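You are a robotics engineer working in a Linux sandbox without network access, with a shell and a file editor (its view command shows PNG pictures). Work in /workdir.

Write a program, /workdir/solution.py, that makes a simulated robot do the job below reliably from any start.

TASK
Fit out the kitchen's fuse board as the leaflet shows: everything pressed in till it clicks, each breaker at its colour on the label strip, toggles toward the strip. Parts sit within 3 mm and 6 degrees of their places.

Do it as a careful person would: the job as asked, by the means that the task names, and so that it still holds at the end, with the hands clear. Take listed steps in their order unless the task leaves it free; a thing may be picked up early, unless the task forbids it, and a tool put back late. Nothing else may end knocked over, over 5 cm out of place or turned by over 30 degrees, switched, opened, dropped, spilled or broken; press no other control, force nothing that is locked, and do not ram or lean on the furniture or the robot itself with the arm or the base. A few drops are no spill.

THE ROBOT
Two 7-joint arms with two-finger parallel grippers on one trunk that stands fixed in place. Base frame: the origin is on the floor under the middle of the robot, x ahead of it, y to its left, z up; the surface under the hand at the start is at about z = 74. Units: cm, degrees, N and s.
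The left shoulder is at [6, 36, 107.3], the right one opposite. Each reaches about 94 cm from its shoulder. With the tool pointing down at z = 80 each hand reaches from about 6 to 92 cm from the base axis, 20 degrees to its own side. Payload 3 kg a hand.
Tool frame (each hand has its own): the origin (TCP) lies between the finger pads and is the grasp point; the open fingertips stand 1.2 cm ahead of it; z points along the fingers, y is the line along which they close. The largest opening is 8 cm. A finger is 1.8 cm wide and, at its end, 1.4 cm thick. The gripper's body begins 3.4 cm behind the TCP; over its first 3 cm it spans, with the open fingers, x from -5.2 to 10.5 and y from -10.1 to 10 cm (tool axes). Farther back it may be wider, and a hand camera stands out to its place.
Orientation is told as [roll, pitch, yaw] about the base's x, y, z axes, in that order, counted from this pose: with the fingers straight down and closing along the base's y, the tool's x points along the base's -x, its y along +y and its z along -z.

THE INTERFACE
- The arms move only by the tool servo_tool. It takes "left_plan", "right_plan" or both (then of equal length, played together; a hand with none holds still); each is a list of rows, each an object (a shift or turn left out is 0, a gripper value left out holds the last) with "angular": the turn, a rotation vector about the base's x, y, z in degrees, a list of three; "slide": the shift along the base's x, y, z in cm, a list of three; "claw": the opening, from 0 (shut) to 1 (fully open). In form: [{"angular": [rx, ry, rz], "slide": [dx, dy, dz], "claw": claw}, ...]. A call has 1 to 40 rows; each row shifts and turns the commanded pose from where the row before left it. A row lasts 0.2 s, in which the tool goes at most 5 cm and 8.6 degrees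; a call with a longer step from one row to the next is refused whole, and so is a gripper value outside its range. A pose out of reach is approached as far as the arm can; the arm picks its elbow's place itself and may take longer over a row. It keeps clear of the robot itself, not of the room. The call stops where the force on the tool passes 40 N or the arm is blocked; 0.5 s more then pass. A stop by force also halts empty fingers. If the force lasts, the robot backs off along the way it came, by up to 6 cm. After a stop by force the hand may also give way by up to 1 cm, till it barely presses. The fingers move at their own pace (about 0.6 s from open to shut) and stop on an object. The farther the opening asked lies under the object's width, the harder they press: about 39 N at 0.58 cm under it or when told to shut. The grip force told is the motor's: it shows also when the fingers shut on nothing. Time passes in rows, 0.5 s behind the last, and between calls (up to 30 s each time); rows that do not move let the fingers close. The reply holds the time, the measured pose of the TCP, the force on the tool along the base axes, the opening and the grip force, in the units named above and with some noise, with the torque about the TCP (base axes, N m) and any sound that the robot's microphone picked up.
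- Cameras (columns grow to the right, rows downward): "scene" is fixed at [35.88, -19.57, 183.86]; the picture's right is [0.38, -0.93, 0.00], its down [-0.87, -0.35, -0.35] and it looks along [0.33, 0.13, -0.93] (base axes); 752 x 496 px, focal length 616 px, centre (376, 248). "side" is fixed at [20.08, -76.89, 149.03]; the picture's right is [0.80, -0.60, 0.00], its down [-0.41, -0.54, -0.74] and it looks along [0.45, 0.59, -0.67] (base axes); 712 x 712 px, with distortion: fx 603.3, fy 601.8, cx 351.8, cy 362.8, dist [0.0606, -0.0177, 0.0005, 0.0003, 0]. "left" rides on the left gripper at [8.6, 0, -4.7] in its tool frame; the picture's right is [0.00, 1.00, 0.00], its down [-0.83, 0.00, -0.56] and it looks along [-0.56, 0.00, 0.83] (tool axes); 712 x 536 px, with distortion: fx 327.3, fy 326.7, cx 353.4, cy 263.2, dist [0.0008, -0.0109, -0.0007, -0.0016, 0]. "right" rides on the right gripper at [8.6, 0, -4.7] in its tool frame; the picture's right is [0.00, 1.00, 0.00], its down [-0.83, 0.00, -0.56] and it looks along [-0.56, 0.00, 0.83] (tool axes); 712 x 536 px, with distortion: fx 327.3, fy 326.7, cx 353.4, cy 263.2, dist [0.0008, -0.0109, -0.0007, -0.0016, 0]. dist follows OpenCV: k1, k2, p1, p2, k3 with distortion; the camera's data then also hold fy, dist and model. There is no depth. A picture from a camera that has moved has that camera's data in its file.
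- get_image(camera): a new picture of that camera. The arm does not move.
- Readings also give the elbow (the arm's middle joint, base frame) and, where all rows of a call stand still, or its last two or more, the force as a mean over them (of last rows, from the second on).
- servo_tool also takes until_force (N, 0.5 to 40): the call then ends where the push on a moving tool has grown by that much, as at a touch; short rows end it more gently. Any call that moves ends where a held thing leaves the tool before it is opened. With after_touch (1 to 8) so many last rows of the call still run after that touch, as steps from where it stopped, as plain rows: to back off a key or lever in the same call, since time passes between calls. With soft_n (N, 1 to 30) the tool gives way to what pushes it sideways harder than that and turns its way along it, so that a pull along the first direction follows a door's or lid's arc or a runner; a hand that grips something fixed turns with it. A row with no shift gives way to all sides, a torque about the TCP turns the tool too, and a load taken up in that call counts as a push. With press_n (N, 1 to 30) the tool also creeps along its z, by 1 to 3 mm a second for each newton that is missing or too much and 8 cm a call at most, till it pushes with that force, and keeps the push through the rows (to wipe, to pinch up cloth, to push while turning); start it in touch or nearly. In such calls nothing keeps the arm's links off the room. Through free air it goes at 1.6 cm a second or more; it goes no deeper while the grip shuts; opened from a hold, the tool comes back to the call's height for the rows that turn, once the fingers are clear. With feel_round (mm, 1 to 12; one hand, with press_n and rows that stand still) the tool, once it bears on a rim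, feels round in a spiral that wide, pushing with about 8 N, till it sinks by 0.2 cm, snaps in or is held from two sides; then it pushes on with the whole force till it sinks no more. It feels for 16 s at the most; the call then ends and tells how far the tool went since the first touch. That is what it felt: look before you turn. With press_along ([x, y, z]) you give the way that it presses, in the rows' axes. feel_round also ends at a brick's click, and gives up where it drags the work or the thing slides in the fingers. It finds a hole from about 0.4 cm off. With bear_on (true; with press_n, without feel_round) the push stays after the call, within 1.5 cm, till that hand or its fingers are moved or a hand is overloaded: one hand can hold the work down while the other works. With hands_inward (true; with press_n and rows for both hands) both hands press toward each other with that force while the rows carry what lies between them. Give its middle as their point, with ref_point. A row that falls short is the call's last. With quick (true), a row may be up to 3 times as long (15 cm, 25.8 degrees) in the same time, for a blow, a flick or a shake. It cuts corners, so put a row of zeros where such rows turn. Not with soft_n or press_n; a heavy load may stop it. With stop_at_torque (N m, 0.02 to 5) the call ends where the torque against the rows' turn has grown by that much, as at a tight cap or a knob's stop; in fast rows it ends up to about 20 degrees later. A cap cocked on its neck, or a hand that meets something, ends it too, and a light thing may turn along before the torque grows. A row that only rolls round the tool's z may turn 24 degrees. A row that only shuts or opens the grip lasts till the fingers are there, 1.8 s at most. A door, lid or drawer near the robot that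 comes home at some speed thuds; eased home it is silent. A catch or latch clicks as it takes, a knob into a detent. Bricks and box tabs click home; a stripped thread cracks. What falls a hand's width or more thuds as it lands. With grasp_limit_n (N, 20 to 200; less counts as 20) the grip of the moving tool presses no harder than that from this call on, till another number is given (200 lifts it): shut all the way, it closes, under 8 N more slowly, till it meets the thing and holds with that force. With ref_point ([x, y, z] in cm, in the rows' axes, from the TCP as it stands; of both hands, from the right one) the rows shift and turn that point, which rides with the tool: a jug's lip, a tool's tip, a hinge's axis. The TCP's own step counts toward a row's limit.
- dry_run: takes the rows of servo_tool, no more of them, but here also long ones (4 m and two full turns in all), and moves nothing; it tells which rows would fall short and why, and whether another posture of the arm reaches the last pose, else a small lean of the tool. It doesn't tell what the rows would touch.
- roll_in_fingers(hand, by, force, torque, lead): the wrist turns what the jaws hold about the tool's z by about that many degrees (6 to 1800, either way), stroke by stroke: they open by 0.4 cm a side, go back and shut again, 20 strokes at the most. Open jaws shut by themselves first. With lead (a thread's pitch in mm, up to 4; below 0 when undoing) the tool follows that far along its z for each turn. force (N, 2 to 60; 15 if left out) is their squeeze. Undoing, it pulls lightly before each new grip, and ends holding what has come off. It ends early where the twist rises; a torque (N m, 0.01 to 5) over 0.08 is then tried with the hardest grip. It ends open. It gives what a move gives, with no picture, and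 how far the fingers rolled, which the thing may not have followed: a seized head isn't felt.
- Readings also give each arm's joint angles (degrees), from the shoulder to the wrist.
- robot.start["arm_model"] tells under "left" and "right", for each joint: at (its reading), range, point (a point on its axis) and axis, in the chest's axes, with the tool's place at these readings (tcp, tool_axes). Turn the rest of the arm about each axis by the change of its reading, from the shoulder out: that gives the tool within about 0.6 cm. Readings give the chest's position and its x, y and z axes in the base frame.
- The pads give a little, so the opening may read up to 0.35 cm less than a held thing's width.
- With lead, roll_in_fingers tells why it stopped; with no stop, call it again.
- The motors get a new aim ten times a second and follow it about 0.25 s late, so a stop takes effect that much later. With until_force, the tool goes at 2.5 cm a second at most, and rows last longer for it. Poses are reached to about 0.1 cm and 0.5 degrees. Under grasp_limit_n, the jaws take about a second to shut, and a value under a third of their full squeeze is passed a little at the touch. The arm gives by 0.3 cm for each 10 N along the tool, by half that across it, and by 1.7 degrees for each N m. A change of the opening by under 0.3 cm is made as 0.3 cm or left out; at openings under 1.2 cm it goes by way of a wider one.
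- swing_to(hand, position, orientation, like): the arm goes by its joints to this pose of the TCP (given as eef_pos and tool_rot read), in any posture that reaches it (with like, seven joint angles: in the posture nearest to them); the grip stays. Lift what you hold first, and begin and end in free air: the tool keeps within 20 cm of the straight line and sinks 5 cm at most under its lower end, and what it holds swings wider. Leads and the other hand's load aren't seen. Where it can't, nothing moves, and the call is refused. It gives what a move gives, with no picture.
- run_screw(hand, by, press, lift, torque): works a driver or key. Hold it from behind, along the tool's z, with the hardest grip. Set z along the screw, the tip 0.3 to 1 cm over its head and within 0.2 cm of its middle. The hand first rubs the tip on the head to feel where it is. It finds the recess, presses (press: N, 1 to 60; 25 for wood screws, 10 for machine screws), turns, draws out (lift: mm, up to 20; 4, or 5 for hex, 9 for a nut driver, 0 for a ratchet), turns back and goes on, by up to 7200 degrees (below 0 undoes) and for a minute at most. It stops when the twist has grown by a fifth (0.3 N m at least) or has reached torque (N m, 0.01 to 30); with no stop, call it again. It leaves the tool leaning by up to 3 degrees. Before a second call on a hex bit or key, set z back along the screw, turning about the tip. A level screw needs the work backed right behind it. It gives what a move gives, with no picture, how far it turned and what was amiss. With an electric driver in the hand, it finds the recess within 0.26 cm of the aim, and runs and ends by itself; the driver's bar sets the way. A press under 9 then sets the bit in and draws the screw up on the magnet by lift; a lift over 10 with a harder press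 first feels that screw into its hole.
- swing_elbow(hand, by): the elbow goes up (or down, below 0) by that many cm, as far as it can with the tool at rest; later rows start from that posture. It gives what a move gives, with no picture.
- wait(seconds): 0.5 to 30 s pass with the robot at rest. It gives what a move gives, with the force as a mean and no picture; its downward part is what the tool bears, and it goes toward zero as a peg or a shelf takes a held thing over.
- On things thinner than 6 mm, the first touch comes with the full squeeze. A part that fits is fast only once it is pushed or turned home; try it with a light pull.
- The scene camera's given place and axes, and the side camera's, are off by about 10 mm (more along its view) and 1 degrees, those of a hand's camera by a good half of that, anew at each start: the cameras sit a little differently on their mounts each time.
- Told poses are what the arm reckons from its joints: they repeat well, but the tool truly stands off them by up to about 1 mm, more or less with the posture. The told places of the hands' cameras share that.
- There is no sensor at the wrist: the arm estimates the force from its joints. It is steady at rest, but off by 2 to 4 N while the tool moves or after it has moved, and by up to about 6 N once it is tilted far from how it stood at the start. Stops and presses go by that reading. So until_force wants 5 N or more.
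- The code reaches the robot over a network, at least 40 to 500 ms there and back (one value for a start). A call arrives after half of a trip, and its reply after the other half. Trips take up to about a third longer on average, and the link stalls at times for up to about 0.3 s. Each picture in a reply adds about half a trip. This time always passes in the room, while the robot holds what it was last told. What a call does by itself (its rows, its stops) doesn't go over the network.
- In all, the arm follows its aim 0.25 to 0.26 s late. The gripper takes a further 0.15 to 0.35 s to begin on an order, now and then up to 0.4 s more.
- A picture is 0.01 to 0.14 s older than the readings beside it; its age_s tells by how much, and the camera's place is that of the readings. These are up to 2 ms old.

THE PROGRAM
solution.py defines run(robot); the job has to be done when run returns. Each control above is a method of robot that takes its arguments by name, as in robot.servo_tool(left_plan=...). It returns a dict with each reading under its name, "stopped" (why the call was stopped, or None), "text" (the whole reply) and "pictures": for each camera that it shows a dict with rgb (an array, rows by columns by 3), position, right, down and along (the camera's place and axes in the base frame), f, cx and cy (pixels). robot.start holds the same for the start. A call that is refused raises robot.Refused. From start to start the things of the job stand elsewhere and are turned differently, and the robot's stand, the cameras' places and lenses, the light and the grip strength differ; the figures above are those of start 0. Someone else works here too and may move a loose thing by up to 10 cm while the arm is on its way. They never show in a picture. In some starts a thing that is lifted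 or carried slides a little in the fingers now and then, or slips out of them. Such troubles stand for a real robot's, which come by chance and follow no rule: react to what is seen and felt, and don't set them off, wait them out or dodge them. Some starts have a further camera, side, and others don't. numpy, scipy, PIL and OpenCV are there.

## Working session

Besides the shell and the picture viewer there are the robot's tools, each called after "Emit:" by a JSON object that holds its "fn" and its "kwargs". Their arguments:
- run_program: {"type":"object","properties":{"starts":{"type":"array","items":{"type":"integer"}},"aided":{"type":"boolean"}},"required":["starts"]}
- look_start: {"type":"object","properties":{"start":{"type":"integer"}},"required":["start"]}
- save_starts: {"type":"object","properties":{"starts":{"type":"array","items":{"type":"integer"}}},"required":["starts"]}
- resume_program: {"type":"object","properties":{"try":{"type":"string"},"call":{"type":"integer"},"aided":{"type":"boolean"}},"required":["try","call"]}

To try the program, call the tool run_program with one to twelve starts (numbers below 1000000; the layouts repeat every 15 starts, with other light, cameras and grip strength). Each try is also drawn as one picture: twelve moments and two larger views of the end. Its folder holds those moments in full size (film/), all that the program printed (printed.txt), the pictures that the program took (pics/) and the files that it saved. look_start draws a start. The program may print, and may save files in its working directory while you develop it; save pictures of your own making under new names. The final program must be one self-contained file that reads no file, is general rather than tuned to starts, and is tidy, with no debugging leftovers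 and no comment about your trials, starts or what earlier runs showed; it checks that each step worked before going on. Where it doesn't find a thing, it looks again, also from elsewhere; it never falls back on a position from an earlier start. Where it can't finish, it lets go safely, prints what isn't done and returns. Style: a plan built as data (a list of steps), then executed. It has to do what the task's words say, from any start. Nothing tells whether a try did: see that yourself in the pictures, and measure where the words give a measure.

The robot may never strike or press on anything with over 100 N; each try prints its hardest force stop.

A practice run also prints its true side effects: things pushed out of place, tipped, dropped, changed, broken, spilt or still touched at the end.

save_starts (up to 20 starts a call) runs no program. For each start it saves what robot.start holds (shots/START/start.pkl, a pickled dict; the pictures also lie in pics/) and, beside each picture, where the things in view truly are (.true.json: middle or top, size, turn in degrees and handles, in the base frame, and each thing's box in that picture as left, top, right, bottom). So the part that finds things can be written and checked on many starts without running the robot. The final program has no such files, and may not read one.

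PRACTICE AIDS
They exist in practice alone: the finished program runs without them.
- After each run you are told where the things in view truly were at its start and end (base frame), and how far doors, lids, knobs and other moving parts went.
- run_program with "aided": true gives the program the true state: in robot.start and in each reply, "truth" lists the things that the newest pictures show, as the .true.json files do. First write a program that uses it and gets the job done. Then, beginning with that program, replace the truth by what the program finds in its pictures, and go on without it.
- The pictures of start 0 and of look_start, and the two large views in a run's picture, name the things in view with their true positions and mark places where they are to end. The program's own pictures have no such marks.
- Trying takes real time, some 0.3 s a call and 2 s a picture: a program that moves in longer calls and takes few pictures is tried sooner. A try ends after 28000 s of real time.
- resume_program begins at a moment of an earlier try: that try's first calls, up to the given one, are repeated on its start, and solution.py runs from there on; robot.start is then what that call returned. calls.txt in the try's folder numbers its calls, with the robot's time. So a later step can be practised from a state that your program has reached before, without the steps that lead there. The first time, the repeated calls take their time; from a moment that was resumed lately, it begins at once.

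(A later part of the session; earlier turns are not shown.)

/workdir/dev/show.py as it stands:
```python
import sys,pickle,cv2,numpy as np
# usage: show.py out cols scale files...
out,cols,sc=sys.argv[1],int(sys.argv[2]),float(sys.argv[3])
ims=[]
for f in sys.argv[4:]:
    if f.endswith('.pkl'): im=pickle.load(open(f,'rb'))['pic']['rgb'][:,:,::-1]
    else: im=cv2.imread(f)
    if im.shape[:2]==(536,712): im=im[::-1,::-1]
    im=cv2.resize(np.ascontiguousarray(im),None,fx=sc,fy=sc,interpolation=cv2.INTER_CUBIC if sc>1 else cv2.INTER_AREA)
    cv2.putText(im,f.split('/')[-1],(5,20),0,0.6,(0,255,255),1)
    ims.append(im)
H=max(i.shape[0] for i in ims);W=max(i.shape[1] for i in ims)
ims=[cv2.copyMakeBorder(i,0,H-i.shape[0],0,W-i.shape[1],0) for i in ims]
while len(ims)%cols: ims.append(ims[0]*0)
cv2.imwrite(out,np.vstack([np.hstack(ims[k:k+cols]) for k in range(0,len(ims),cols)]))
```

View /workdir/v/a.png

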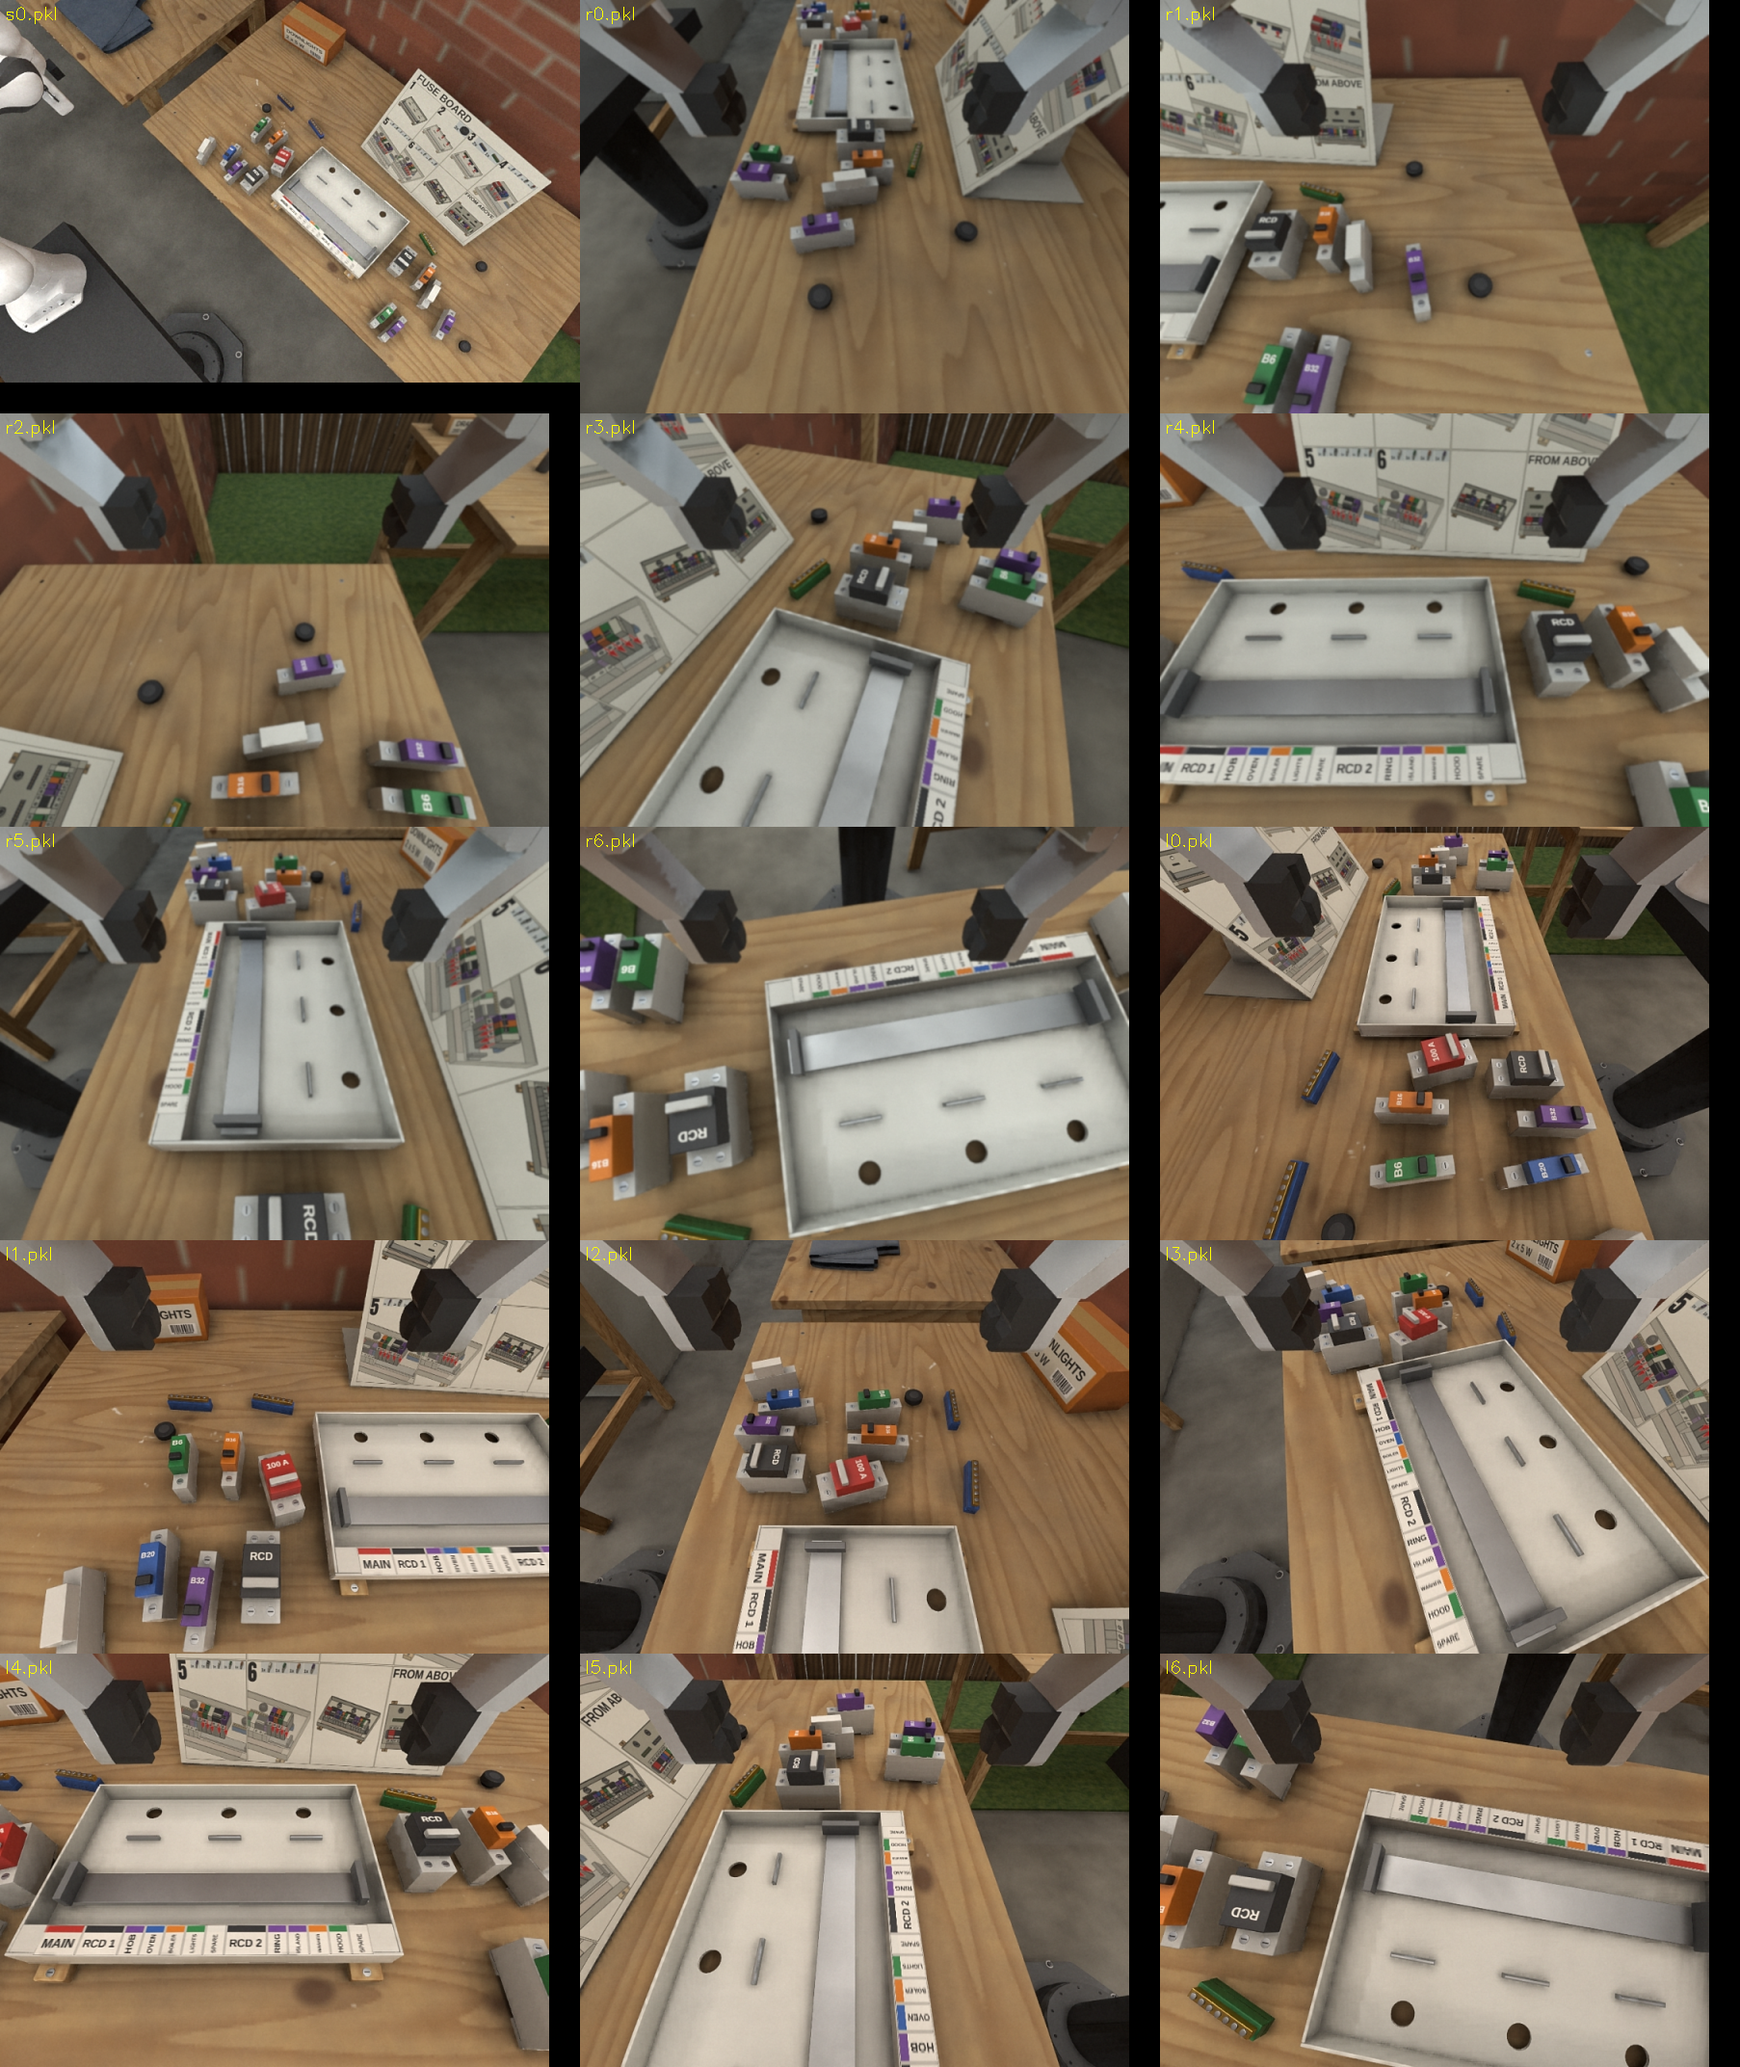

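Emit:
{"fn": "run_program", "kwargs": {"starts": [31,32,33,34,35,36,37,38,39,40,41,42], "aided": true}}

```text
start 31: the program ran to its end; ended at 71 s after 33 calls; force stops 0; side effects: none; picture: runs/011_start31/film.png
truly, at the start (base frame, cm): cable grommet middle [81.8, 25.2, 74.8], turned -105.0 degrees; cable grommet middle [72.0, -64.5, 74.8], turned -126.0 degrees; cable grommet middle [89.7, -56.6, 74.8], turned -74.0 degrees; green earth bar middle [88.7, -43.0, 75.2], turned -73.0 degrees; blue neutral bar middle [79.3, 8.6, 75.2], turned -98.0 degrees; blue neutral bar middle [84.1, 18.2, 75.2], turned -62.0 degrees; red main switch middle [71.5, 2.3, 77.6], turned -90.0 degrees; black trip switch middle [64.0, 8.3, 77.6], turned -85.0 degrees; purple breaker middle [63.9, -44.8, 77.6], turned -85.0 degrees; blue breaker middle [63.9, 18.3, 77.6], turned -67.0 degrees; orange breaker middle [74.6, -47.4, 77.6], turned -85.0 degrees; green breaker middle [74.4, 18.1, 77.6], turned -116.0 degrees; white blank middle [70.2, 31.9, 77.3], turned -80.0 degrees; black trip switch middle [76.9, -41.7, 77.6], turned -107.0 degrees; purple breaker middle [63.0, 13.0, 77.6], turned -90.0 degrees; purple breaker middle [64.6, -53.3, 77.6], turned -88.0 degrees
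truly, at the end (base frame, cm): cable grommet middle [81.8, 25.2, 74.8], turned -105.0 degrees; cable grommet middle [72.0, -64.5, 74.8], turned -126.0 degrees; cable grommet middle [89.7, -56.6, 74.8], turned -74.0 degrees; green earth bar middle [88.7, -43.0, 75.2], turned -73.0 degrees; blue neutral bar middle [79.3, 8.6, 75.2], turned -98.0 degrees; blue neutral bar middle [84.1, 18.2, 75.2], turned -62.0 degrees; red main switch middle [71.5, 2.3, 77.6], turned -90.0 degrees; black trip switch middle [64.0, 8.3, 77.6], turned -85.0 degrees; purple breaker middle [63.9, -44.8, 77.6], turned -85.0 degrees; blue breaker middle [63.9, 18.3, 77.6], turned -67.0 degrees; orange breaker middle [74.6, -47.4, 77.6], turned -85.0 degrees; green breaker middle [74.4, 18.1, 77.6], turned -116.0 degrees; white blank middle [70.2, 31.9, 77.3], turned -80.0 degrees; black trip switch middle [76.9, -41.7, 77.6], turned -107.0 degrees; purple breaker middle [63.0, 13.0, 77.6], turned -90.0 degrees; purple breaker middle [64.6, -53.3, 77.6], turned -88.0 degrees

start 32: the program ran to its end; ended at 71 s after 33 calls; force stops 0; side effects: none; picture: runs/011_start32/film.png
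truly, at the start (base frame, cm): cable grommet middle [80.3, 27.6, 74.8], turned -96.0 degrees; cable grommet middle [60.3, -57.8, 74.8], turned -119.0 degrees; cable grommet middle [84.0, -40.5, 74.8], turned -52.0 degrees; green earth bar middle [90.7, -39.8, 75.2], turned -114.0 degrees; blue neutral bar middle [81.6, 14.1, 75.2], turned -94.0 degrees; blue neutral bar middle [93.7, 22.2, 75.2], turned -54.0 degrees; red main switch middle [73.6, 4.6, 77.6], turned -87.0 degrees; black trip switch middle [60.8, 6.5, 77.6], turned -77.0 degrees; purple breaker middle [64.4, -49.3, 77.6], turned -91.0 degrees; blue breaker middle [60.3, 18.2, 77.6], turned -91.0 degrees; orange breaker middle [71.1, -45.3, 77.6], turned -95.0 degrees; green breaker middle [79.0, 21.4, 77.6], turned -92.0 degrees; white blank middle [63.8, 25.4, 77.3], turned -92.0 degrees; black trip switch middle [73.4, -38.2, 77.6], turned -86.0 degrees; purple breaker middle [62.6, 12.2, 77.6], turned -81.0 degrees; purple breaker middle [60.2, -52.8, 77.6], turned -90.0 degrees
truly, at the end (base frame, cm): cable grommet middle [80.3, 27.6, 74.8], turned -96.0 degrees; cable grommet middle [60.3, -57.8, 74.8], turned -119.0 degrees; cable grommet middle [84.0, -40.5, 74.8], turned -52.0 degrees; green earth bar middle [90.7, -39.8, 75.2], turned -114.0 degrees; blue neutral bar middle [81.6, 14.1, 75.2], turned -94.0 degrees; blue neutral bar middle [93.7, 22.2, 75.2], turned -54.0 degrees; red main switch middle [73.6, 4.6, 77.6], turned -87.0 degrees; black trip switch middle [60.8, 6.5, 77.6], turned -77.0 degrees; purple breaker middle [64.4, -49.3, 77.6], turned -91.0 degrees; blue breaker middle [60.3, 18.2, 77.6], turned -91.0 degrees; orange breaker middle [71.1, -45.3, 77.6], turned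 -95.0 degrees; green breaker middle [79.0, 21.4, 77.6], turned -92.0 degrees; white blank middle [63.8, 25.4, 77.3], turned -92.0 degrees; black trip switch middle [73.4, -38.2, 77.6], turned -86.0 degrees; purple breaker middle [62.6, 12.2, 77.6], turned -81.0 degrees; purple breaker middle [60.2, -52.8, 77.6], turned -90.0 degrees

start 33: the program ran to its end; ended at 70 s after 33 calls; force stops 0; side effects: none; picture: runs/011_start33/film.png
truly, at the start (base frame, cm): cable grommet middle [78.5, 26.9, 74.8], turned -72.0 degrees; cable grommet middle [71.6, -59.1, 74.8], turned -77.0 degrees; cable grommet middle [79.9, -57.1, 74.8], turned -101.0 degrees; green earth bar middle [85.1, -40.6, 75.2], turned -78.0 degrees; blue neutral bar middle [88.9, 12.3, 75.2], turned -97.0 degrees; blue neutral bar middle [87.3, 22.0, 75.2], turned -71.0 degrees; red main switch middle [78.7, 3.6, 77.6], turned -101.0 degrees; black trip switch middle [61.3, 5.8, 77.6], turned -75.0 degrees; purple breaker middle [62.5, -45.7, 77.6], turned -86.0 degrees; blue breaker middle [63.0, 20.9, 77.6], turned -83.0 degrees; orange breaker middle [74.6, -35.4, 77.6], turned -89.0 degrees; green breaker middle [78.4, 18.9, 77.6], turned -70.0 degrees; white blank middle [65.9, 27.6, 77.3], turned -120.0 degrees; black trip switch middle [75.1, -41.9, 77.6], turned -102.0 degrees; purple breaker middle [61.5, 15.9, 77.6], turned -88.0 degrees; purple breaker middle [59.9, -52.7, 77.6], turned -108.0 degrees
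truly, at the end (base frame, cm): cable grommet middle [78.5, 26.9, 74.8], turned -72.0 degrees; cable grommet middle [71.6, -59.1, 74.8], turned -77.0 degrees; cable grommet middle [79.9, -57.1, 74.8], turned -101.0 degrees; green earth bar middle [85.1, -40.6, 75.2], turned -78.0 degrees; blue neutral bar middle [88.9, 12.3, 75.2], turned -97.0 degrees; blue neutral bar middle [87.3, 22.0, 75.2], turned -71.0 degrees; red main switch middle [78.7, 3.6, 77.6], turned -101.0 degrees; black trip switch middle [61.3, 5.8, 77.6], turned -75.0 degrees; purple breaker middle [62.5, -45.7, 77.6], turned -86.0 degrees; blue breaker middle [63.0, 20.9, 77.6], turned -83.0 degrees; orange breaker middle [74.6, -35.4, 77.6], turned -89.0 degrees; green breaker middle [78.4, 18.9, 77.6], turned -70.0 degrees; white blank middle [65.9, 27.6, 77.3], turned -120.0 degrees; black trip switch middle [75.1, -41.9, 77.6], turned -102.0 degrees; purple breaker middle [61.5, 15.9, 77.6], turned -88.0 degrees; purple breaker middle [59.9, -52.7, 77.6], turned -108.0 degrees

start 34: the program ran to its end; ended at 63 s after 33 calls; force stops 0; side effects: none; picture: runs/011_start34/film.png
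truly, at the start (base frame, cm): cable grommet middle [77.5, 28.3, 74.8], turned -97.0 degrees; cable grommet middle [72.8, -62.0, 74.8], turned -92.0 degrees; cable grommet middle [91.8, -56.7, 74.8], turned -118.0 degrees; green earth bar middle [88.4, -40.0, 75.2], turned -72.0 degrees; blue neutral bar middle [82.3, 8.8, 75.2], turned -76.0 degrees; blue neutral bar middle [85.1, 22.7, 75.2], turned -65.0 degrees; red main switch middle [74.3, 7.4, 77.6], turned -85.0 degrees; black trip switch middle [63.9, 6.5, 77.6], turned -114.0 degrees; purple breaker middle [59.4, -46.2, 77.6], turned -77.0 degrees; blue breaker middle [60.6, 17.9, 77.6], turned -86.0 degrees; orange breaker middle [76.0, -48.0, 77.6], turned -112.0 degrees; green breaker middle [71.1, 20.9, 77.6], turned -87.0 degrees; white blank middle [59.7, 27.2, 77.3], turned -76.0 degrees; black trip switch middle [75.6, -37.8, 77.6], turned -82.0 degrees; purple breaker middle [63.2, 13.1, 77.6], turned -94.0 degrees; purple breaker middle [59.0, -53.5, 77.6], turned -95.0 degrees
truly, at the end (base frame, cm): cable grommet middle [77.5, 28.3, 74.8], turned -97.0 degrees; cable grommet middle [72.8, -62.0, 74.8], turned -92.0 degrees; cable grommet middle [91.8, -56.7, 74.8], turned -118.0 degrees; green earth bar middle [88.4, -40.0, 75.2], turned -72.0 degrees; blue neutral bar middle [82.3, 8.8, 75.2], turned -76.0 degrees; blue neutral bar middle [85.1, 22.7, 75.2], turned -65.0 degrees; red main switch middle [74.3, 7.4, 77.6], turned -85.0 degrees; black trip switch middle [63.9, 6.5, 77.6], turned -114.0 degrees; purple breaker middle [59.4, -46.2, 77.6], turned -77.0 degrees; blue breaker middle [60.6, 17.9, 77.6], turned -86.0 degrees; orange breaker middle [76.0, -48.0, 77.6], turned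 -112.0 degrees; green breaker middle [71.1, 20.9, 77.6], turned -87.0 degrees; white blank middle [59.7, 27.2, 77.3], turned -76.0 degrees; black trip switch middle [75.6, -37.8, 77.6], turned -82.0 degrees; purple breaker middle [63.2, 13.1, 77.6], turned -94.0 degrees; purple breaker middle [59.0, -53.5, 77.6], turned -95.0 degrees

start 35: the program ran to its end; ended at 63 s after 33 calls; force stops 0; side effects: none; picture: runs/011_start35/film.png
truly, at the start (base frame, cm): cable grommet middle [74.5, 25.5, 74.8], turned -90.0 degrees; cable grommet middle [65.1, -58.3, 74.8], turned -86.0 degrees; cable grommet middle [93.1, -47.9, 74.8], turned -96.0 degrees; green earth bar middle [89.1, -33.1, 75.2], turned -77.0 degrees; blue neutral bar middle [91.0, 11.3, 75.2], turned -70.0 degrees; blue neutral bar middle [83.9, 21.3, 75.2], turned -69.0 degrees; red main switch middle [77.3, 4.8, 77.6], turned -83.0 degrees; black trip switch middle [63.1, 4.2, 77.6], turned -65.0 degrees; purple breaker middle [61.6, -47.6, 77.6], turned -80.0 degrees; blue breaker middle [61.1, 17.0, 77.6], turned -86.0 degrees; orange breaker middle [74.0, -44.7, 77.6], turned -94.0 degrees; green breaker middle [72.1, 21.4, 77.6], turned -89.0 degrees; white blank middle [73.6, 31.2, 77.3], turned -117.0 degrees; black trip switch middle [73.2, -39.0, 77.6], turned -110.0 degrees; purple breaker middle [64.7, 12.0, 77.6], turned -107.0 degrees; purple breaker middle [62.8, -52.8, 77.6], turned -74.0 degrees
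truly, at the end (base frame, cm): cable grommet middle [74.5, 25.5, 74.8], turned -90.0 degrees; cable grommet middle [65.1, -58.3, 74.8], turned -86.0 degrees; cable grommet middle [93.1, -47.9, 74.8], turned -96.0 degrees; green earth bar middle [89.1, -33.1, 75.2], turned -77.0 degrees; blue neutral bar middle [91.0, 11.3, 75.2], turned -70.0 degrees; blue neutral bar middle [83.9, 21.3, 75.2], turned -69.0 degrees; red main switch middle [77.3, 4.8, 77.6], turned -83.0 degrees; black trip switch middle [63.1, 4.2, 77.6], turned -65.0 degrees; purple breaker middle [61.6, -47.6, 77.6], turned -80.0 degrees; blue breaker middle [61.1, 17.0, 77.6], turned -86.0 degrees; orange breaker middle [74.0, -44.7, 77.6], turned -94.0 degrees; green breaker middle [72.1, 21.4, 77.6], turned -89.0 degrees; white blank middle [73.6, 31.2, 77.3], turned -117.0 degrees; black trip switch middle [73.2, -39.0, 77.6], turned -110.0 degrees; purple breaker middle [64.7, 12.0, 77.6], turned -107.0 degrees; purple breaker middle [62.8, -52.8, 77.6], turned -74.0 degrees

start 36: the program ran to its end; ended at 77 s after 33 calls; force stops 0; side effects: none; picture: runs/011_start36/film.png
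truly, at the start (base frame, cm): cable grommet middle [86.2, 26.2, 74.8], turned -91.0 degrees; cable grommet middle [60.0, -62.7, 74.8], turned -118.0 degrees; cable grommet middle [92.5, -46.9, 74.8], turned -94.0 degrees; green earth bar middle [87.2, -42.2, 75.2], turned -99.0 degrees; blue neutral bar middle [78.0, 11.8, 75.2], turned -114.0 degrees; blue neutral bar middle [91.0, 17.8, 75.2], turned -100.0 degrees; red main switch middle [78.6, 2.6, 77.6], turned -98.0 degrees; black trip switch middle [60.2, 6.2, 77.6], turned -92.0 degrees; purple breaker middle [64.2, -46.4, 77.6], turned -94.0 degrees; blue breaker middle [59.3, 20.1, 77.6], turned -89.0 degrees; orange breaker middle [74.4, -47.1, 77.6], turned -106.0 degrees; green breaker middle [77.1, 18.9, 77.6], turned -82.0 degrees; white blank middle [64.8, 26.2, 77.3], turned -98.0 degrees; black trip switch middle [78.7, -40.3, 77.6], turned -70.0 degrees; purple breaker middle [59.1, 15.4, 77.6], turned -97.0 degrees; purple breaker middle [64.1, -55.3, 77.6], turned -90.0 degrees
truly, at the end (base frame, cm): cable grommet middle [86.2, 26.2, 74.8], turned -91.0 degrees; cable grommet middle [60.0, -62.7, 74.8], turned -118.0 degrees; cable grommet middle [92.5, -46.9, 74.8], turned -94.0 degrees; green earth bar middle [87.2, -42.2, 75.2], turned -99.0 degrees; blue neutral bar middle [78.0, 11.8, 75.2], turned -114.0 degrees; blue neutral bar middle [91.0, 17.8, 75.2], turned -100.0 degrees; red main switch middle [78.6, 2.6, 77.6], turned -98.0 degrees; black trip switch middle [60.2, 6.2, 77.6], turned -92.0 degrees; purple breaker middle [64.2, -46.4, 77.6], turned -94.0 degrees; blue breaker middle [59.3, 20.1, 77.6], turned -89.0 degrees; orange breaker middle [74.4, -47.1, 77.6],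 turned -106.0 degrees; green breaker middle [77.1, 18.9, 77.6], turned -82.0 degrees; white blank middle [64.8, 26.2, 77.3], turned -98.0 degrees; black trip switch middle [78.7, -40.3, 77.6], turned -70.0 degrees; purple breaker middle [59.1, 15.4, 77.6], turned -97.0 degrees; purple breaker middle [64.1, -55.3, 77.6], turned -90.0 degrees

start 37: the program ran to its end; ended at 74 s after 33 calls; force stops 0; side effects: none; picture: runs/011_start37/film.png
truly, at the start (base frame, cm): cable grommet middle [82.2, 29.5, 74.8], turned -94.0 degrees; cable grommet middle [65.3, -63.9, 74.8], turned -126.0 degrees; cable grommet middle [89.3, -56.7, 74.8], turned -85.0 degrees; green earth bar middle [86.0, -47.2, 75.2], turned -69.0 degrees; blue neutral bar middle [87.0, 8.9, 75.2], turned -60.0 degrees; blue neutral bar middle [86.7, 24.2, 75.2], turned -95.0 degrees; red main switch middle [75.7, 6.5, 77.6], turned -70.0 degrees; black trip switch middle [59.8, 6.2, 77.6], turned -102.0 degrees; purple breaker middle [59.1, -48.1, 77.6], turned -96.0 degrees; blue breaker middle [64.6, 19.5, 77.6], turned -66.0 degrees; orange breaker middle [71.3, -46.7, 77.6], turned -81.0 degrees; green breaker middle [79.1, 20.7, 77.6], turned -94.0 degrees; white blank middle [62.6, 26.9, 77.3], turned -83.0 degrees; black trip switch middle [76.8, -41.4, 77.6], turned -88.0 degrees; purple breaker middle [59.2, 11.6, 77.6], turned -94.0 degrees; purple breaker middle [64.2, -53.8, 77.6], turned -93.0 degrees
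truly, at the end (base frame, cm): cable grommet middle [82.2, 29.5, 74.8], turned -94.0 degrees; cable grommet middle [65.3, -63.9, 74.8], turned -126.0 degrees; cable grommet middle [89.3, -56.7, 74.8], turned -85.0 degrees; green earth bar middle [86.0, -47.2, 75.2], turned -69.0 degrees; blue neutral bar middle [87.0, 8.9, 75.2], turned -60.0 degrees; blue neutral bar middle [86.7, 24.2, 75.2], turned -95.0 degrees; red main switch middle [75.7, 6.5, 77.6], turned -70.0 degrees; black trip switch middle [59.8, 6.2, 77.6], turned -102.0 degrees; purple breaker middle [59.1, -48.1, 77.6], turned -96.0 degrees; blue breaker middle [64.6, 19.5, 77.6], turned -66.0 degrees; orange breaker middle [71.3, -46.7, 77.6], turned -81.0 degrees; green breaker middle [79.1, 20.7, 77.6], turned -94.0 degrees; white blank middle [62.6, 26.9, 77.3], turned -83.0 degrees; black trip switch middle [76.8, -41.4, 77.6], turned -88.0 degrees; purple breaker middle [59.2, 11.6, 77.6], turned -94.0 degrees; purple breaker middle [64.2, -53.8, 77.6], turned -93.0 degrees

start 38: the program ran to its end; ended at 71 s after 33 calls; force stops 0; side effects: none; picture: runs/011_start38/film.png
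truly, at the start (base frame, cm): cable grommet middle [72.7, 29.7, 74.8], turned -82.0 degrees; cable grommet middle [60.3, -59.3, 74.8], turned -51.0 degrees; cable grommet middle [93.6, -43.2, 74.8], turned -85.0 degrees; green earth bar middle [86.3, -46.9, 75.2], turned -73.0 degrees; blue neutral bar middle [82.0, 6.7, 75.2], turned -77.0 degrees; blue neutral bar middle [83.4, 23.6, 75.2], turned -115.0 degrees; red main switch middle [74.8, 3.1, 77.6], turned -86.0 degrees; black trip switch middle [60.2, 1.7, 77.6], turned -101.0 degrees; purple breaker middle [62.6, -49.7, 77.6], turned -89.0 degrees; blue breaker middle [63.8, 19.8, 77.6], turned -94.0 degrees; orange breaker middle [76.5, -48.5, 77.6], turned -72.0 degrees; green breaker middle [69.8, 8.3, 77.6], turned -98.0 degrees; white blank middle [65.4, 26.6, 77.3], turned -70.0 degrees; black trip switch middle [73.6, -41.4, 77.6], turned -101.0 degrees; purple breaker middle [61.7, 15.7, 77.6], turned -98.0 degrees; purple breaker middle [72.0, -60.0, 77.6], turned -62.0 degrees
truly, at the end (base frame, cm): cable grommet middle [72.7, 29.7, 74.8], turned -82.0 degrees; cable grommet middle [60.3, -59.3, 74.8], turned -51.0 degrees; cable grommet middle [93.6, -43.2, 74.8], turned -85.0 degrees; green earth bar middle [86.3, -46.9, 75.2], turned -73.0 degrees; blue neutral bar middle [82.0, 6.7, 75.2], turned -77.0 degrees; blue neutral bar middle [83.4, 23.6, 75.2], turned -115.0 degrees; red main switch middle [74.8, 3.1, 77.6], turned -86.0 degrees; black trip switch middle [60.2, 1.7, 77.6], turned -101.0 degrees; purple breaker middle [62.6, -49.7, 77.6], turned -89.0 degrees; blue breaker middle [63.8, 19.8, 77.6], turned -94.0 degrees; orange breaker middle [76.5, -48.5, 77.6], turned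 -72.0 degrees; green breaker middle [69.8, 8.3, 77.6], turned -98.0 degrees; white blank middle [65.4, 26.6, 77.3], turned -70.0 degrees; black trip switch middle [73.6, -41.4, 77.6], turned -101.0 degrees; purple breaker middle [61.7, 15.7, 77.6], turned -98.0 degrees; purple breaker middle [72.0, -60.0, 77.6], turned -62.0 degrees

start 39: the program ran to its end; ended at 67 s after 33 calls; force stops 0; side effects: none; picture: runs/011_start39/film.png
truly, at the start (base frame, cm): cable grommet middle [70.4, 12.0, 74.8], turned -87.0 degrees; cable grommet middle [68.3, -59.8, 74.8], turned -73.0 degrees; cable grommet middle [81.5, -55.5, 74.8], turned -62.0 degrees; green earth bar middle [93.1, -43.8, 75.2], turned -93.0 degrees; blue neutral bar middle [85.9, 5.6, 75.2], turned -64.0 degrees; blue neutral bar middle [92.5, 20.5, 75.2], turned -74.0 degrees; red main switch middle [72.6, 4.4, 77.6], turned -112.0 degrees; black trip switch middle [61.7, 2.1, 77.6], turned -90.0 degrees; purple breaker middle [61.0, -46.0, 77.6], turned -91.0 degrees; blue breaker middle [62.9, 19.3, 77.6], turned -117.0 degrees; orange breaker middle [61.4, -35.3, 77.6], turned -117.0 degrees; green breaker middle [73.2, 17.8, 77.6], turned -74.0 degrees; white blank middle [62.8, 29.0, 77.3], turned -63.0 degrees; black trip switch middle [78.0, -42.0, 77.6], turned -101.0 degrees; purple breaker middle [59.0, 11.9, 77.6], turned -85.0 degrees; purple breaker middle [62.3, -54.1, 77.6], turned -71.0 degrees
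truly, at the end (base frame, cm): cable grommet middle [70.4, 12.0, 74.8], turned -87.0 degrees; cable grommet middle [68.3, -59.8, 74.8], turned -73.0 degrees; cable grommet middle [81.5, -55.5, 74.8], turned -62.0 degrees; green earth bar middle [93.1, -43.8, 75.2], turned -93.0 degrees; blue neutral bar middle [85.9, 5.6, 75.2], turned -64.0 degrees; blue neutral bar middle [92.5, 20.5, 75.2], turned -74.0 degrees; red main switch middle [72.6, 4.4, 77.6], turned -112.0 degrees; black trip switch middle [61.7, 2.1, 77.6], turned -90.0 degrees; purple breaker middle [61.0, -46.0, 77.6], turned -91.0 degrees; blue breaker middle [62.9, 19.3, 77.6], turned -117.0 degrees; orange breaker middle [61.4, -35.3, 77.6], turned -117.0 degrees; green breaker middle [73.2, 17.8, 77.6], turned -74.0 degrees; white blank middle [62.8, 29.0, 77.3], turned -63.0 degrees; black trip switch middle [78.0, -42.0, 77.6], turned -101.0 degrees; purple breaker middle [59.0, 11.9, 77.6], turned -85.0 degrees; purple breaker middle [62.3, -54.1, 77.6], turned -71.0 degrees

start 40: the program ran to its end; ended at 73 s after 33 calls; force stops 0; side effects: none; picture: runs/011_start40/film.png
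truly, at the start (base frame, cm): cable grommet middle [75.5, 29.5, 74.8], turned -52.0 degrees; cable grommet middle [67.5, -65.6, 74.8], turned -78.0 degrees; cable grommet middle [74.4, -46.9, 74.8], turned -97.0 degrees; green earth bar middle [84.3, -37.7, 75.2], turned -117.0 degrees; blue neutral bar middle [72.2, 9.9, 75.2], turned -94.0 degrees; blue neutral bar middle [85.8, 23.3, 75.2], turned -112.0 degrees; red main switch middle [76.0, 2.2, 77.6], turned -91.0 degrees; black trip switch middle [59.1, 5.9, 77.6], turned -89.0 degrees; purple breaker middle [63.0, -48.9, 77.6], turned -110.0 degrees; blue breaker middle [64.4, 18.1, 77.6], turned -83.0 degrees; orange breaker middle [82.4, -50.1, 77.6], turned -90.0 degrees; green breaker middle [74.6, 17.1, 77.6], turned -98.0 degrees; white blank middle [63.2, 24.4, 77.3], turned -98.0 degrees; black trip switch middle [73.4, -40.6, 77.6], turned -80.0 degrees; purple breaker middle [61.3, 12.4, 77.6], turned -108.0 degrees; purple breaker middle [62.9, -54.5, 77.6], turned -89.0 degrees
truly, at the end (base frame, cm): cable grommet middle [75.5, 29.5, 74.8], turned -52.0 degrees; cable grommet middle [67.5, -65.6, 74.8], turned -78.0 degrees; cable grommet middle [74.4, -46.9, 74.8], turned -97.0 degrees; green earth bar middle [84.3, -37.7, 75.2], turned -117.0 degrees; blue neutral bar middle [72.2, 9.9, 75.2], turned -94.0 degrees; blue neutral bar middle [85.8, 23.3, 75.2], turned -112.0 degrees; red main switch middle [76.0, 2.2, 77.6], turned -91.0 degrees; black trip switch middle [59.1, 5.9, 77.6], turned -89.0 degrees; purple breaker middle [63.0, -48.9, 77.6], turned -110.0 degrees; blue breaker middle [64.4, 18.1, 77.6], turned -83.0 degrees; orange breaker middle [82.4, -50.1, 77.6], turned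 -90.0 degrees; green breaker middle [74.6, 17.1, 77.6], turned -98.0 degrees; white blank middle [63.2, 24.4, 77.3], turned -98.0 degrees; black trip switch middle [73.4, -40.6, 77.6], turned -80.0 degrees; purple breaker middle [61.3, 12.4, 77.6], turned -108.0 degrees; purple breaker middle [62.9, -54.5, 77.6], turned -89.0 degrees

start 41: the program ran to its end; ended at 72 s after 33 calls; force stops 0; side effects: none; picture: runs/011_start41/film.png
truly, at the start (base frame, cm): cable grommet middle [76.8, 25.8, 74.8], turned -105.0 degrees; cable grommet middle [67.7, -64.0, 74.8], turned -82.0 degrees; cable grommet middle [87.4, -45.6, 74.8], turned -77.0 degrees; green earth bar middle [83.2, -42.8, 75.2], turned -88.0 degrees; blue neutral bar middle [85.9, 6.2, 75.2], turned -96.0 degrees; blue neutral bar middle [83.9, 22.2, 75.2], turned -109.0 degrees; red main switch middle [78.8, 5.9, 77.6], turned -75.0 degrees; black trip switch middle [62.0, 3.9, 77.6], turned -92.0 degrees; purple breaker middle [62.4, -47.8, 77.6], turned -71.0 degrees; blue breaker middle [59.1, 20.7, 77.6], turned -83.0 degrees; orange breaker middle [74.8, -47.4, 77.6], turned -88.0 degrees; green breaker middle [74.4, 20.6, 77.6], turned -84.0 degrees; white blank middle [65.2, 29.9, 77.3], turned -95.0 degrees; black trip switch middle [75.7, -39.6, 77.6], turned -92.0 degrees; purple breaker middle [60.1, 15.4, 77.6], turned -80.0 degrees; purple breaker middle [63.4, -53.4, 77.6], turned -101.0 degrees
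truly, at the end (base frame, cm): cable grommet middle [76.8, 25.8, 74.8], turned -105.0 degrees; cable grommet middle [67.7, -64.0, 74.8], turned -82.0 degrees; cable grommet middle [87.4, -45.6, 74.8], turned -77.0 degrees; green earth bar middle [83.2, -42.8, 75.2], turned -88.0 degrees; blue neutral bar middle [85.9, 6.2, 75.2], turned -96.0 degrees; blue neutral bar middle [83.9, 22.2, 75.2], turned -109.0 degrees; red main switch middle [78.8, 5.9, 77.6], turned -75.0 degrees; black trip switch middle [62.0, 3.9, 77.6], turned -92.0 degrees; purple breaker middle [62.4, -47.8, 77.6], turned -71.0 degrees; blue breaker middle [59.1, 20.7, 77.6], turned -83.0 degrees; orange breaker middle [74.8, -47.4, 77.6], turned -88.0 degrees; green breaker middle [74.4, 20.6, 77.6], turned -84.0 degrees; white blank middle [65.2, 29.9, 77.3], turned -95.0 degrees; black trip switch middle [75.7, -39.6, 77.6], turned -92.0 degrees; purple breaker middle [60.1, 15.4, 77.6], turned -80.0 degrees; purple breaker middle [63.4, -53.4, 77.6], turned -101.0 degrees

start 42: the program ran to its end; ended at 80 s after 33 calls; force stops 0; side effects: none; picture: runs/011_start42/film.png
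truly, at the start (base frame, cm): cable grommet middle [83.9, 19.1, 74.8], turned -80.0 degrees; cable grommet middle [65.4, -60.9, 74.8], turned -94.0 degrees; cable grommet middle [86.4, -57.9, 74.8], turned -101.0 degrees; green earth bar middle [86.6, -38.7, 75.2], turned -98.0 degrees; blue neutral bar middle [84.1, 7.1, 75.2], turned -73.0 degrees; blue neutral bar middle [90.1, 17.1, 75.2], turned -99.0 degrees; red main switch middle [73.3, 8.0, 77.6], turned -98.0 degrees; black trip switch middle [62.5, 4.0, 77.6], turned -53.0 degrees; purple breaker middle [60.7, -46.5, 77.6], turned -84.0 degrees; blue breaker middle [63.2, 20.1, 77.6], turned -89.0 degrees; orange breaker middle [72.2, -48.2, 77.6], turned -94.0 degrees; green breaker middle [76.5, 19.4, 77.6], turned -96.0 degrees; white blank middle [65.4, 30.3, 77.3], turned -98.0 degrees; black trip switch middle [75.9, -41.0, 77.6], turned -64.0 degrees; purple breaker middle [62.9, 14.5, 77.6], turned -105.0 degrees; purple breaker middle [59.2, -54.4, 77.6], turned -105.0 degrees
truly, at the end (base frame, cm): cable grommet middle [83.9, 19.1, 74.8], turned -80.0 degrees; cable grommet middle [65.4, -60.9, 74.8], turned -94.0 degrees; cable grommet middle [86.4, -57.9, 74.8], turned -101.0 degrees; green earth bar middle [86.6, -38.7, 75.2], turned -98.0 degrees; blue neutral bar middle [84.1, 7.1, 75.2], turned -73.0 degrees; blue neutral bar middle [90.1, 17.1, 75.2], turned -99.0 degrees; red main switch middle [73.3, 8.0, 77.6], turned -98.0 degrees; black trip switch middle [62.5, 4.0, 77.6], turned -53.0 degrees; purple breaker middle [60.7, -46.5, 77.6], turned -84.0 degrees; blue breaker middle [63.2, 20.1, 77.6], turned -89.0 degrees; orange breaker middle [72.2, -48.2, 77.6], turned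 -94.0 degrees; green breaker middle [76.5, 19.4, 77.6], turned -96.0 degrees; white blank middle [65.4, 30.3, 77.3], turned -98.0 degrees; black trip switch middle [75.9, -41.0, 77.6], turned -64.0 degrees; purple breaker middle [62.9, 14.5, 77.6], turned -105.0 degrees; purple breaker middle [59.2, -54.4, 77.6], turned -105.0 degrees
```

```bash
cd /workdir; ls runs/005_start1/*.pkl runs/006_start1/*.pkl runs/007_start1/*.pkl runs/004_start1/*.pkl | sed 's/.*runs\///' | tr '\n' ' '; python3 dev/show.py v/a.png 4 0.62 runs/005_start1/[rm]*.pkl runs/006_start1/bar*.pkl runs/004_start1/r[1-5].pkl runs/007_start1/b*.pkl
```

```text
004_start1/c0.pkl 004_start1/c1.pkl 004_start1/c2.pkl 004_start1/c3.pkl 004_start1/c4.pkl 004_start1/c5.pkl 004_start1/c6.pkl 004_start1/c7.pkl 004_start1/f0.pkl 004_start1/f1.pkl 004_start1/f2.pkl 004_start1/g0.pkl 004_start1/g1.pkl 004_start1/g2.pkl 004_start1/g3.pkl 004_start1/m0.pkl 004_start1/m1.pkl 004_start1/m2.pkl 004_start1/m3.pkl 004_start1/m4.pkl 004_start1/m5.pkl 004_start1/m6.pkl 004_start1/m7.pkl 004_start1/m8.pkl 004_start1/r0.pkl 004_start1/r1.pkl 004_start1/r2.pkl 004_start1/r3.pkl 004_start1/r4.pkl 004_start1/r5.pkl 004_start1/r6.pkl 004_start1/r7.pkl 004_start1/r8.pkl 005_start1/m0.pkl 005_start1/m1.pkl 005_start1/m2.pkl 005_start1/m3.pkl 005_start1/m4.pkl 005_start1/m5.pkl 005_start1/m6.pkl 005_start1/m7.pkl 005_start1/m8.pkl 005_start1/r0.pkl 005_start1/r1.pkl 005_start1/r2.pkl 005_start1/r3.pkl 005_start1/r4.pkl 005_start1/r5.pkl 006_start1/b0.pkl 006_start1/b1.pkl 006_start1/b2.pkl 006_start1/b3.pkl 006_start1/b3a.pkl 006_start1/b4.pkl 006_start1/b5.pkl 006_start1/b6.pkl 006_start1/b7.pkl 006_start1/b8.pkl 006_start1/bar_a.pkl 006_start1/bar_b.pkl 006_start1/k0.pkl 006_start1/k1.pkl 006_start1/k2.pkl 006_start1/k3.pkl 006_start1/k3a.pkl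 006_start1/k4.pkl 006_start1/k5.pkl 006_start1/m0.pkl 006_start1/m1.pkl 006_start1/m2.pkl 006_start1/m3.pkl 006_start1/m3a.pkl 006_start1/m4.pkl 006_start1/m5.pkl 006_start1/n0.pkl 006_start1/n1.pkl 006_start1/n2.pkl 006_start1/n3.pkl 006_start1/n3a.pkl 006_start1/n4.pkl 006_start1/n5.pkl 007_start1/b0.pkl 007_start1/b1.pkl 007_start1/b2.pkl 007_start1/b3.pkl 007_start1/b3a.pkl 007_start1/b4.pkl 007_start1/b5.pkl 007_start1/b6.pkl 007_start1/b7.pkl 007_start1/b8.pkl 007_start1/d0.pkl 007_start1/d1.pkl 007_start1/d2.pkl 007_start1/d3.pkl 007_start1/e0.pkl 007_start1/e1.pkl 007_start1/e2.pkl 007_start1/f0.pkl 007_start1/f1.pkl 007_start1/f2.pkl 007_start1/f3.pkl 007_start1/f3a.pkl 007_start1/f4.pkl 007_start1/f5.pkl 
```

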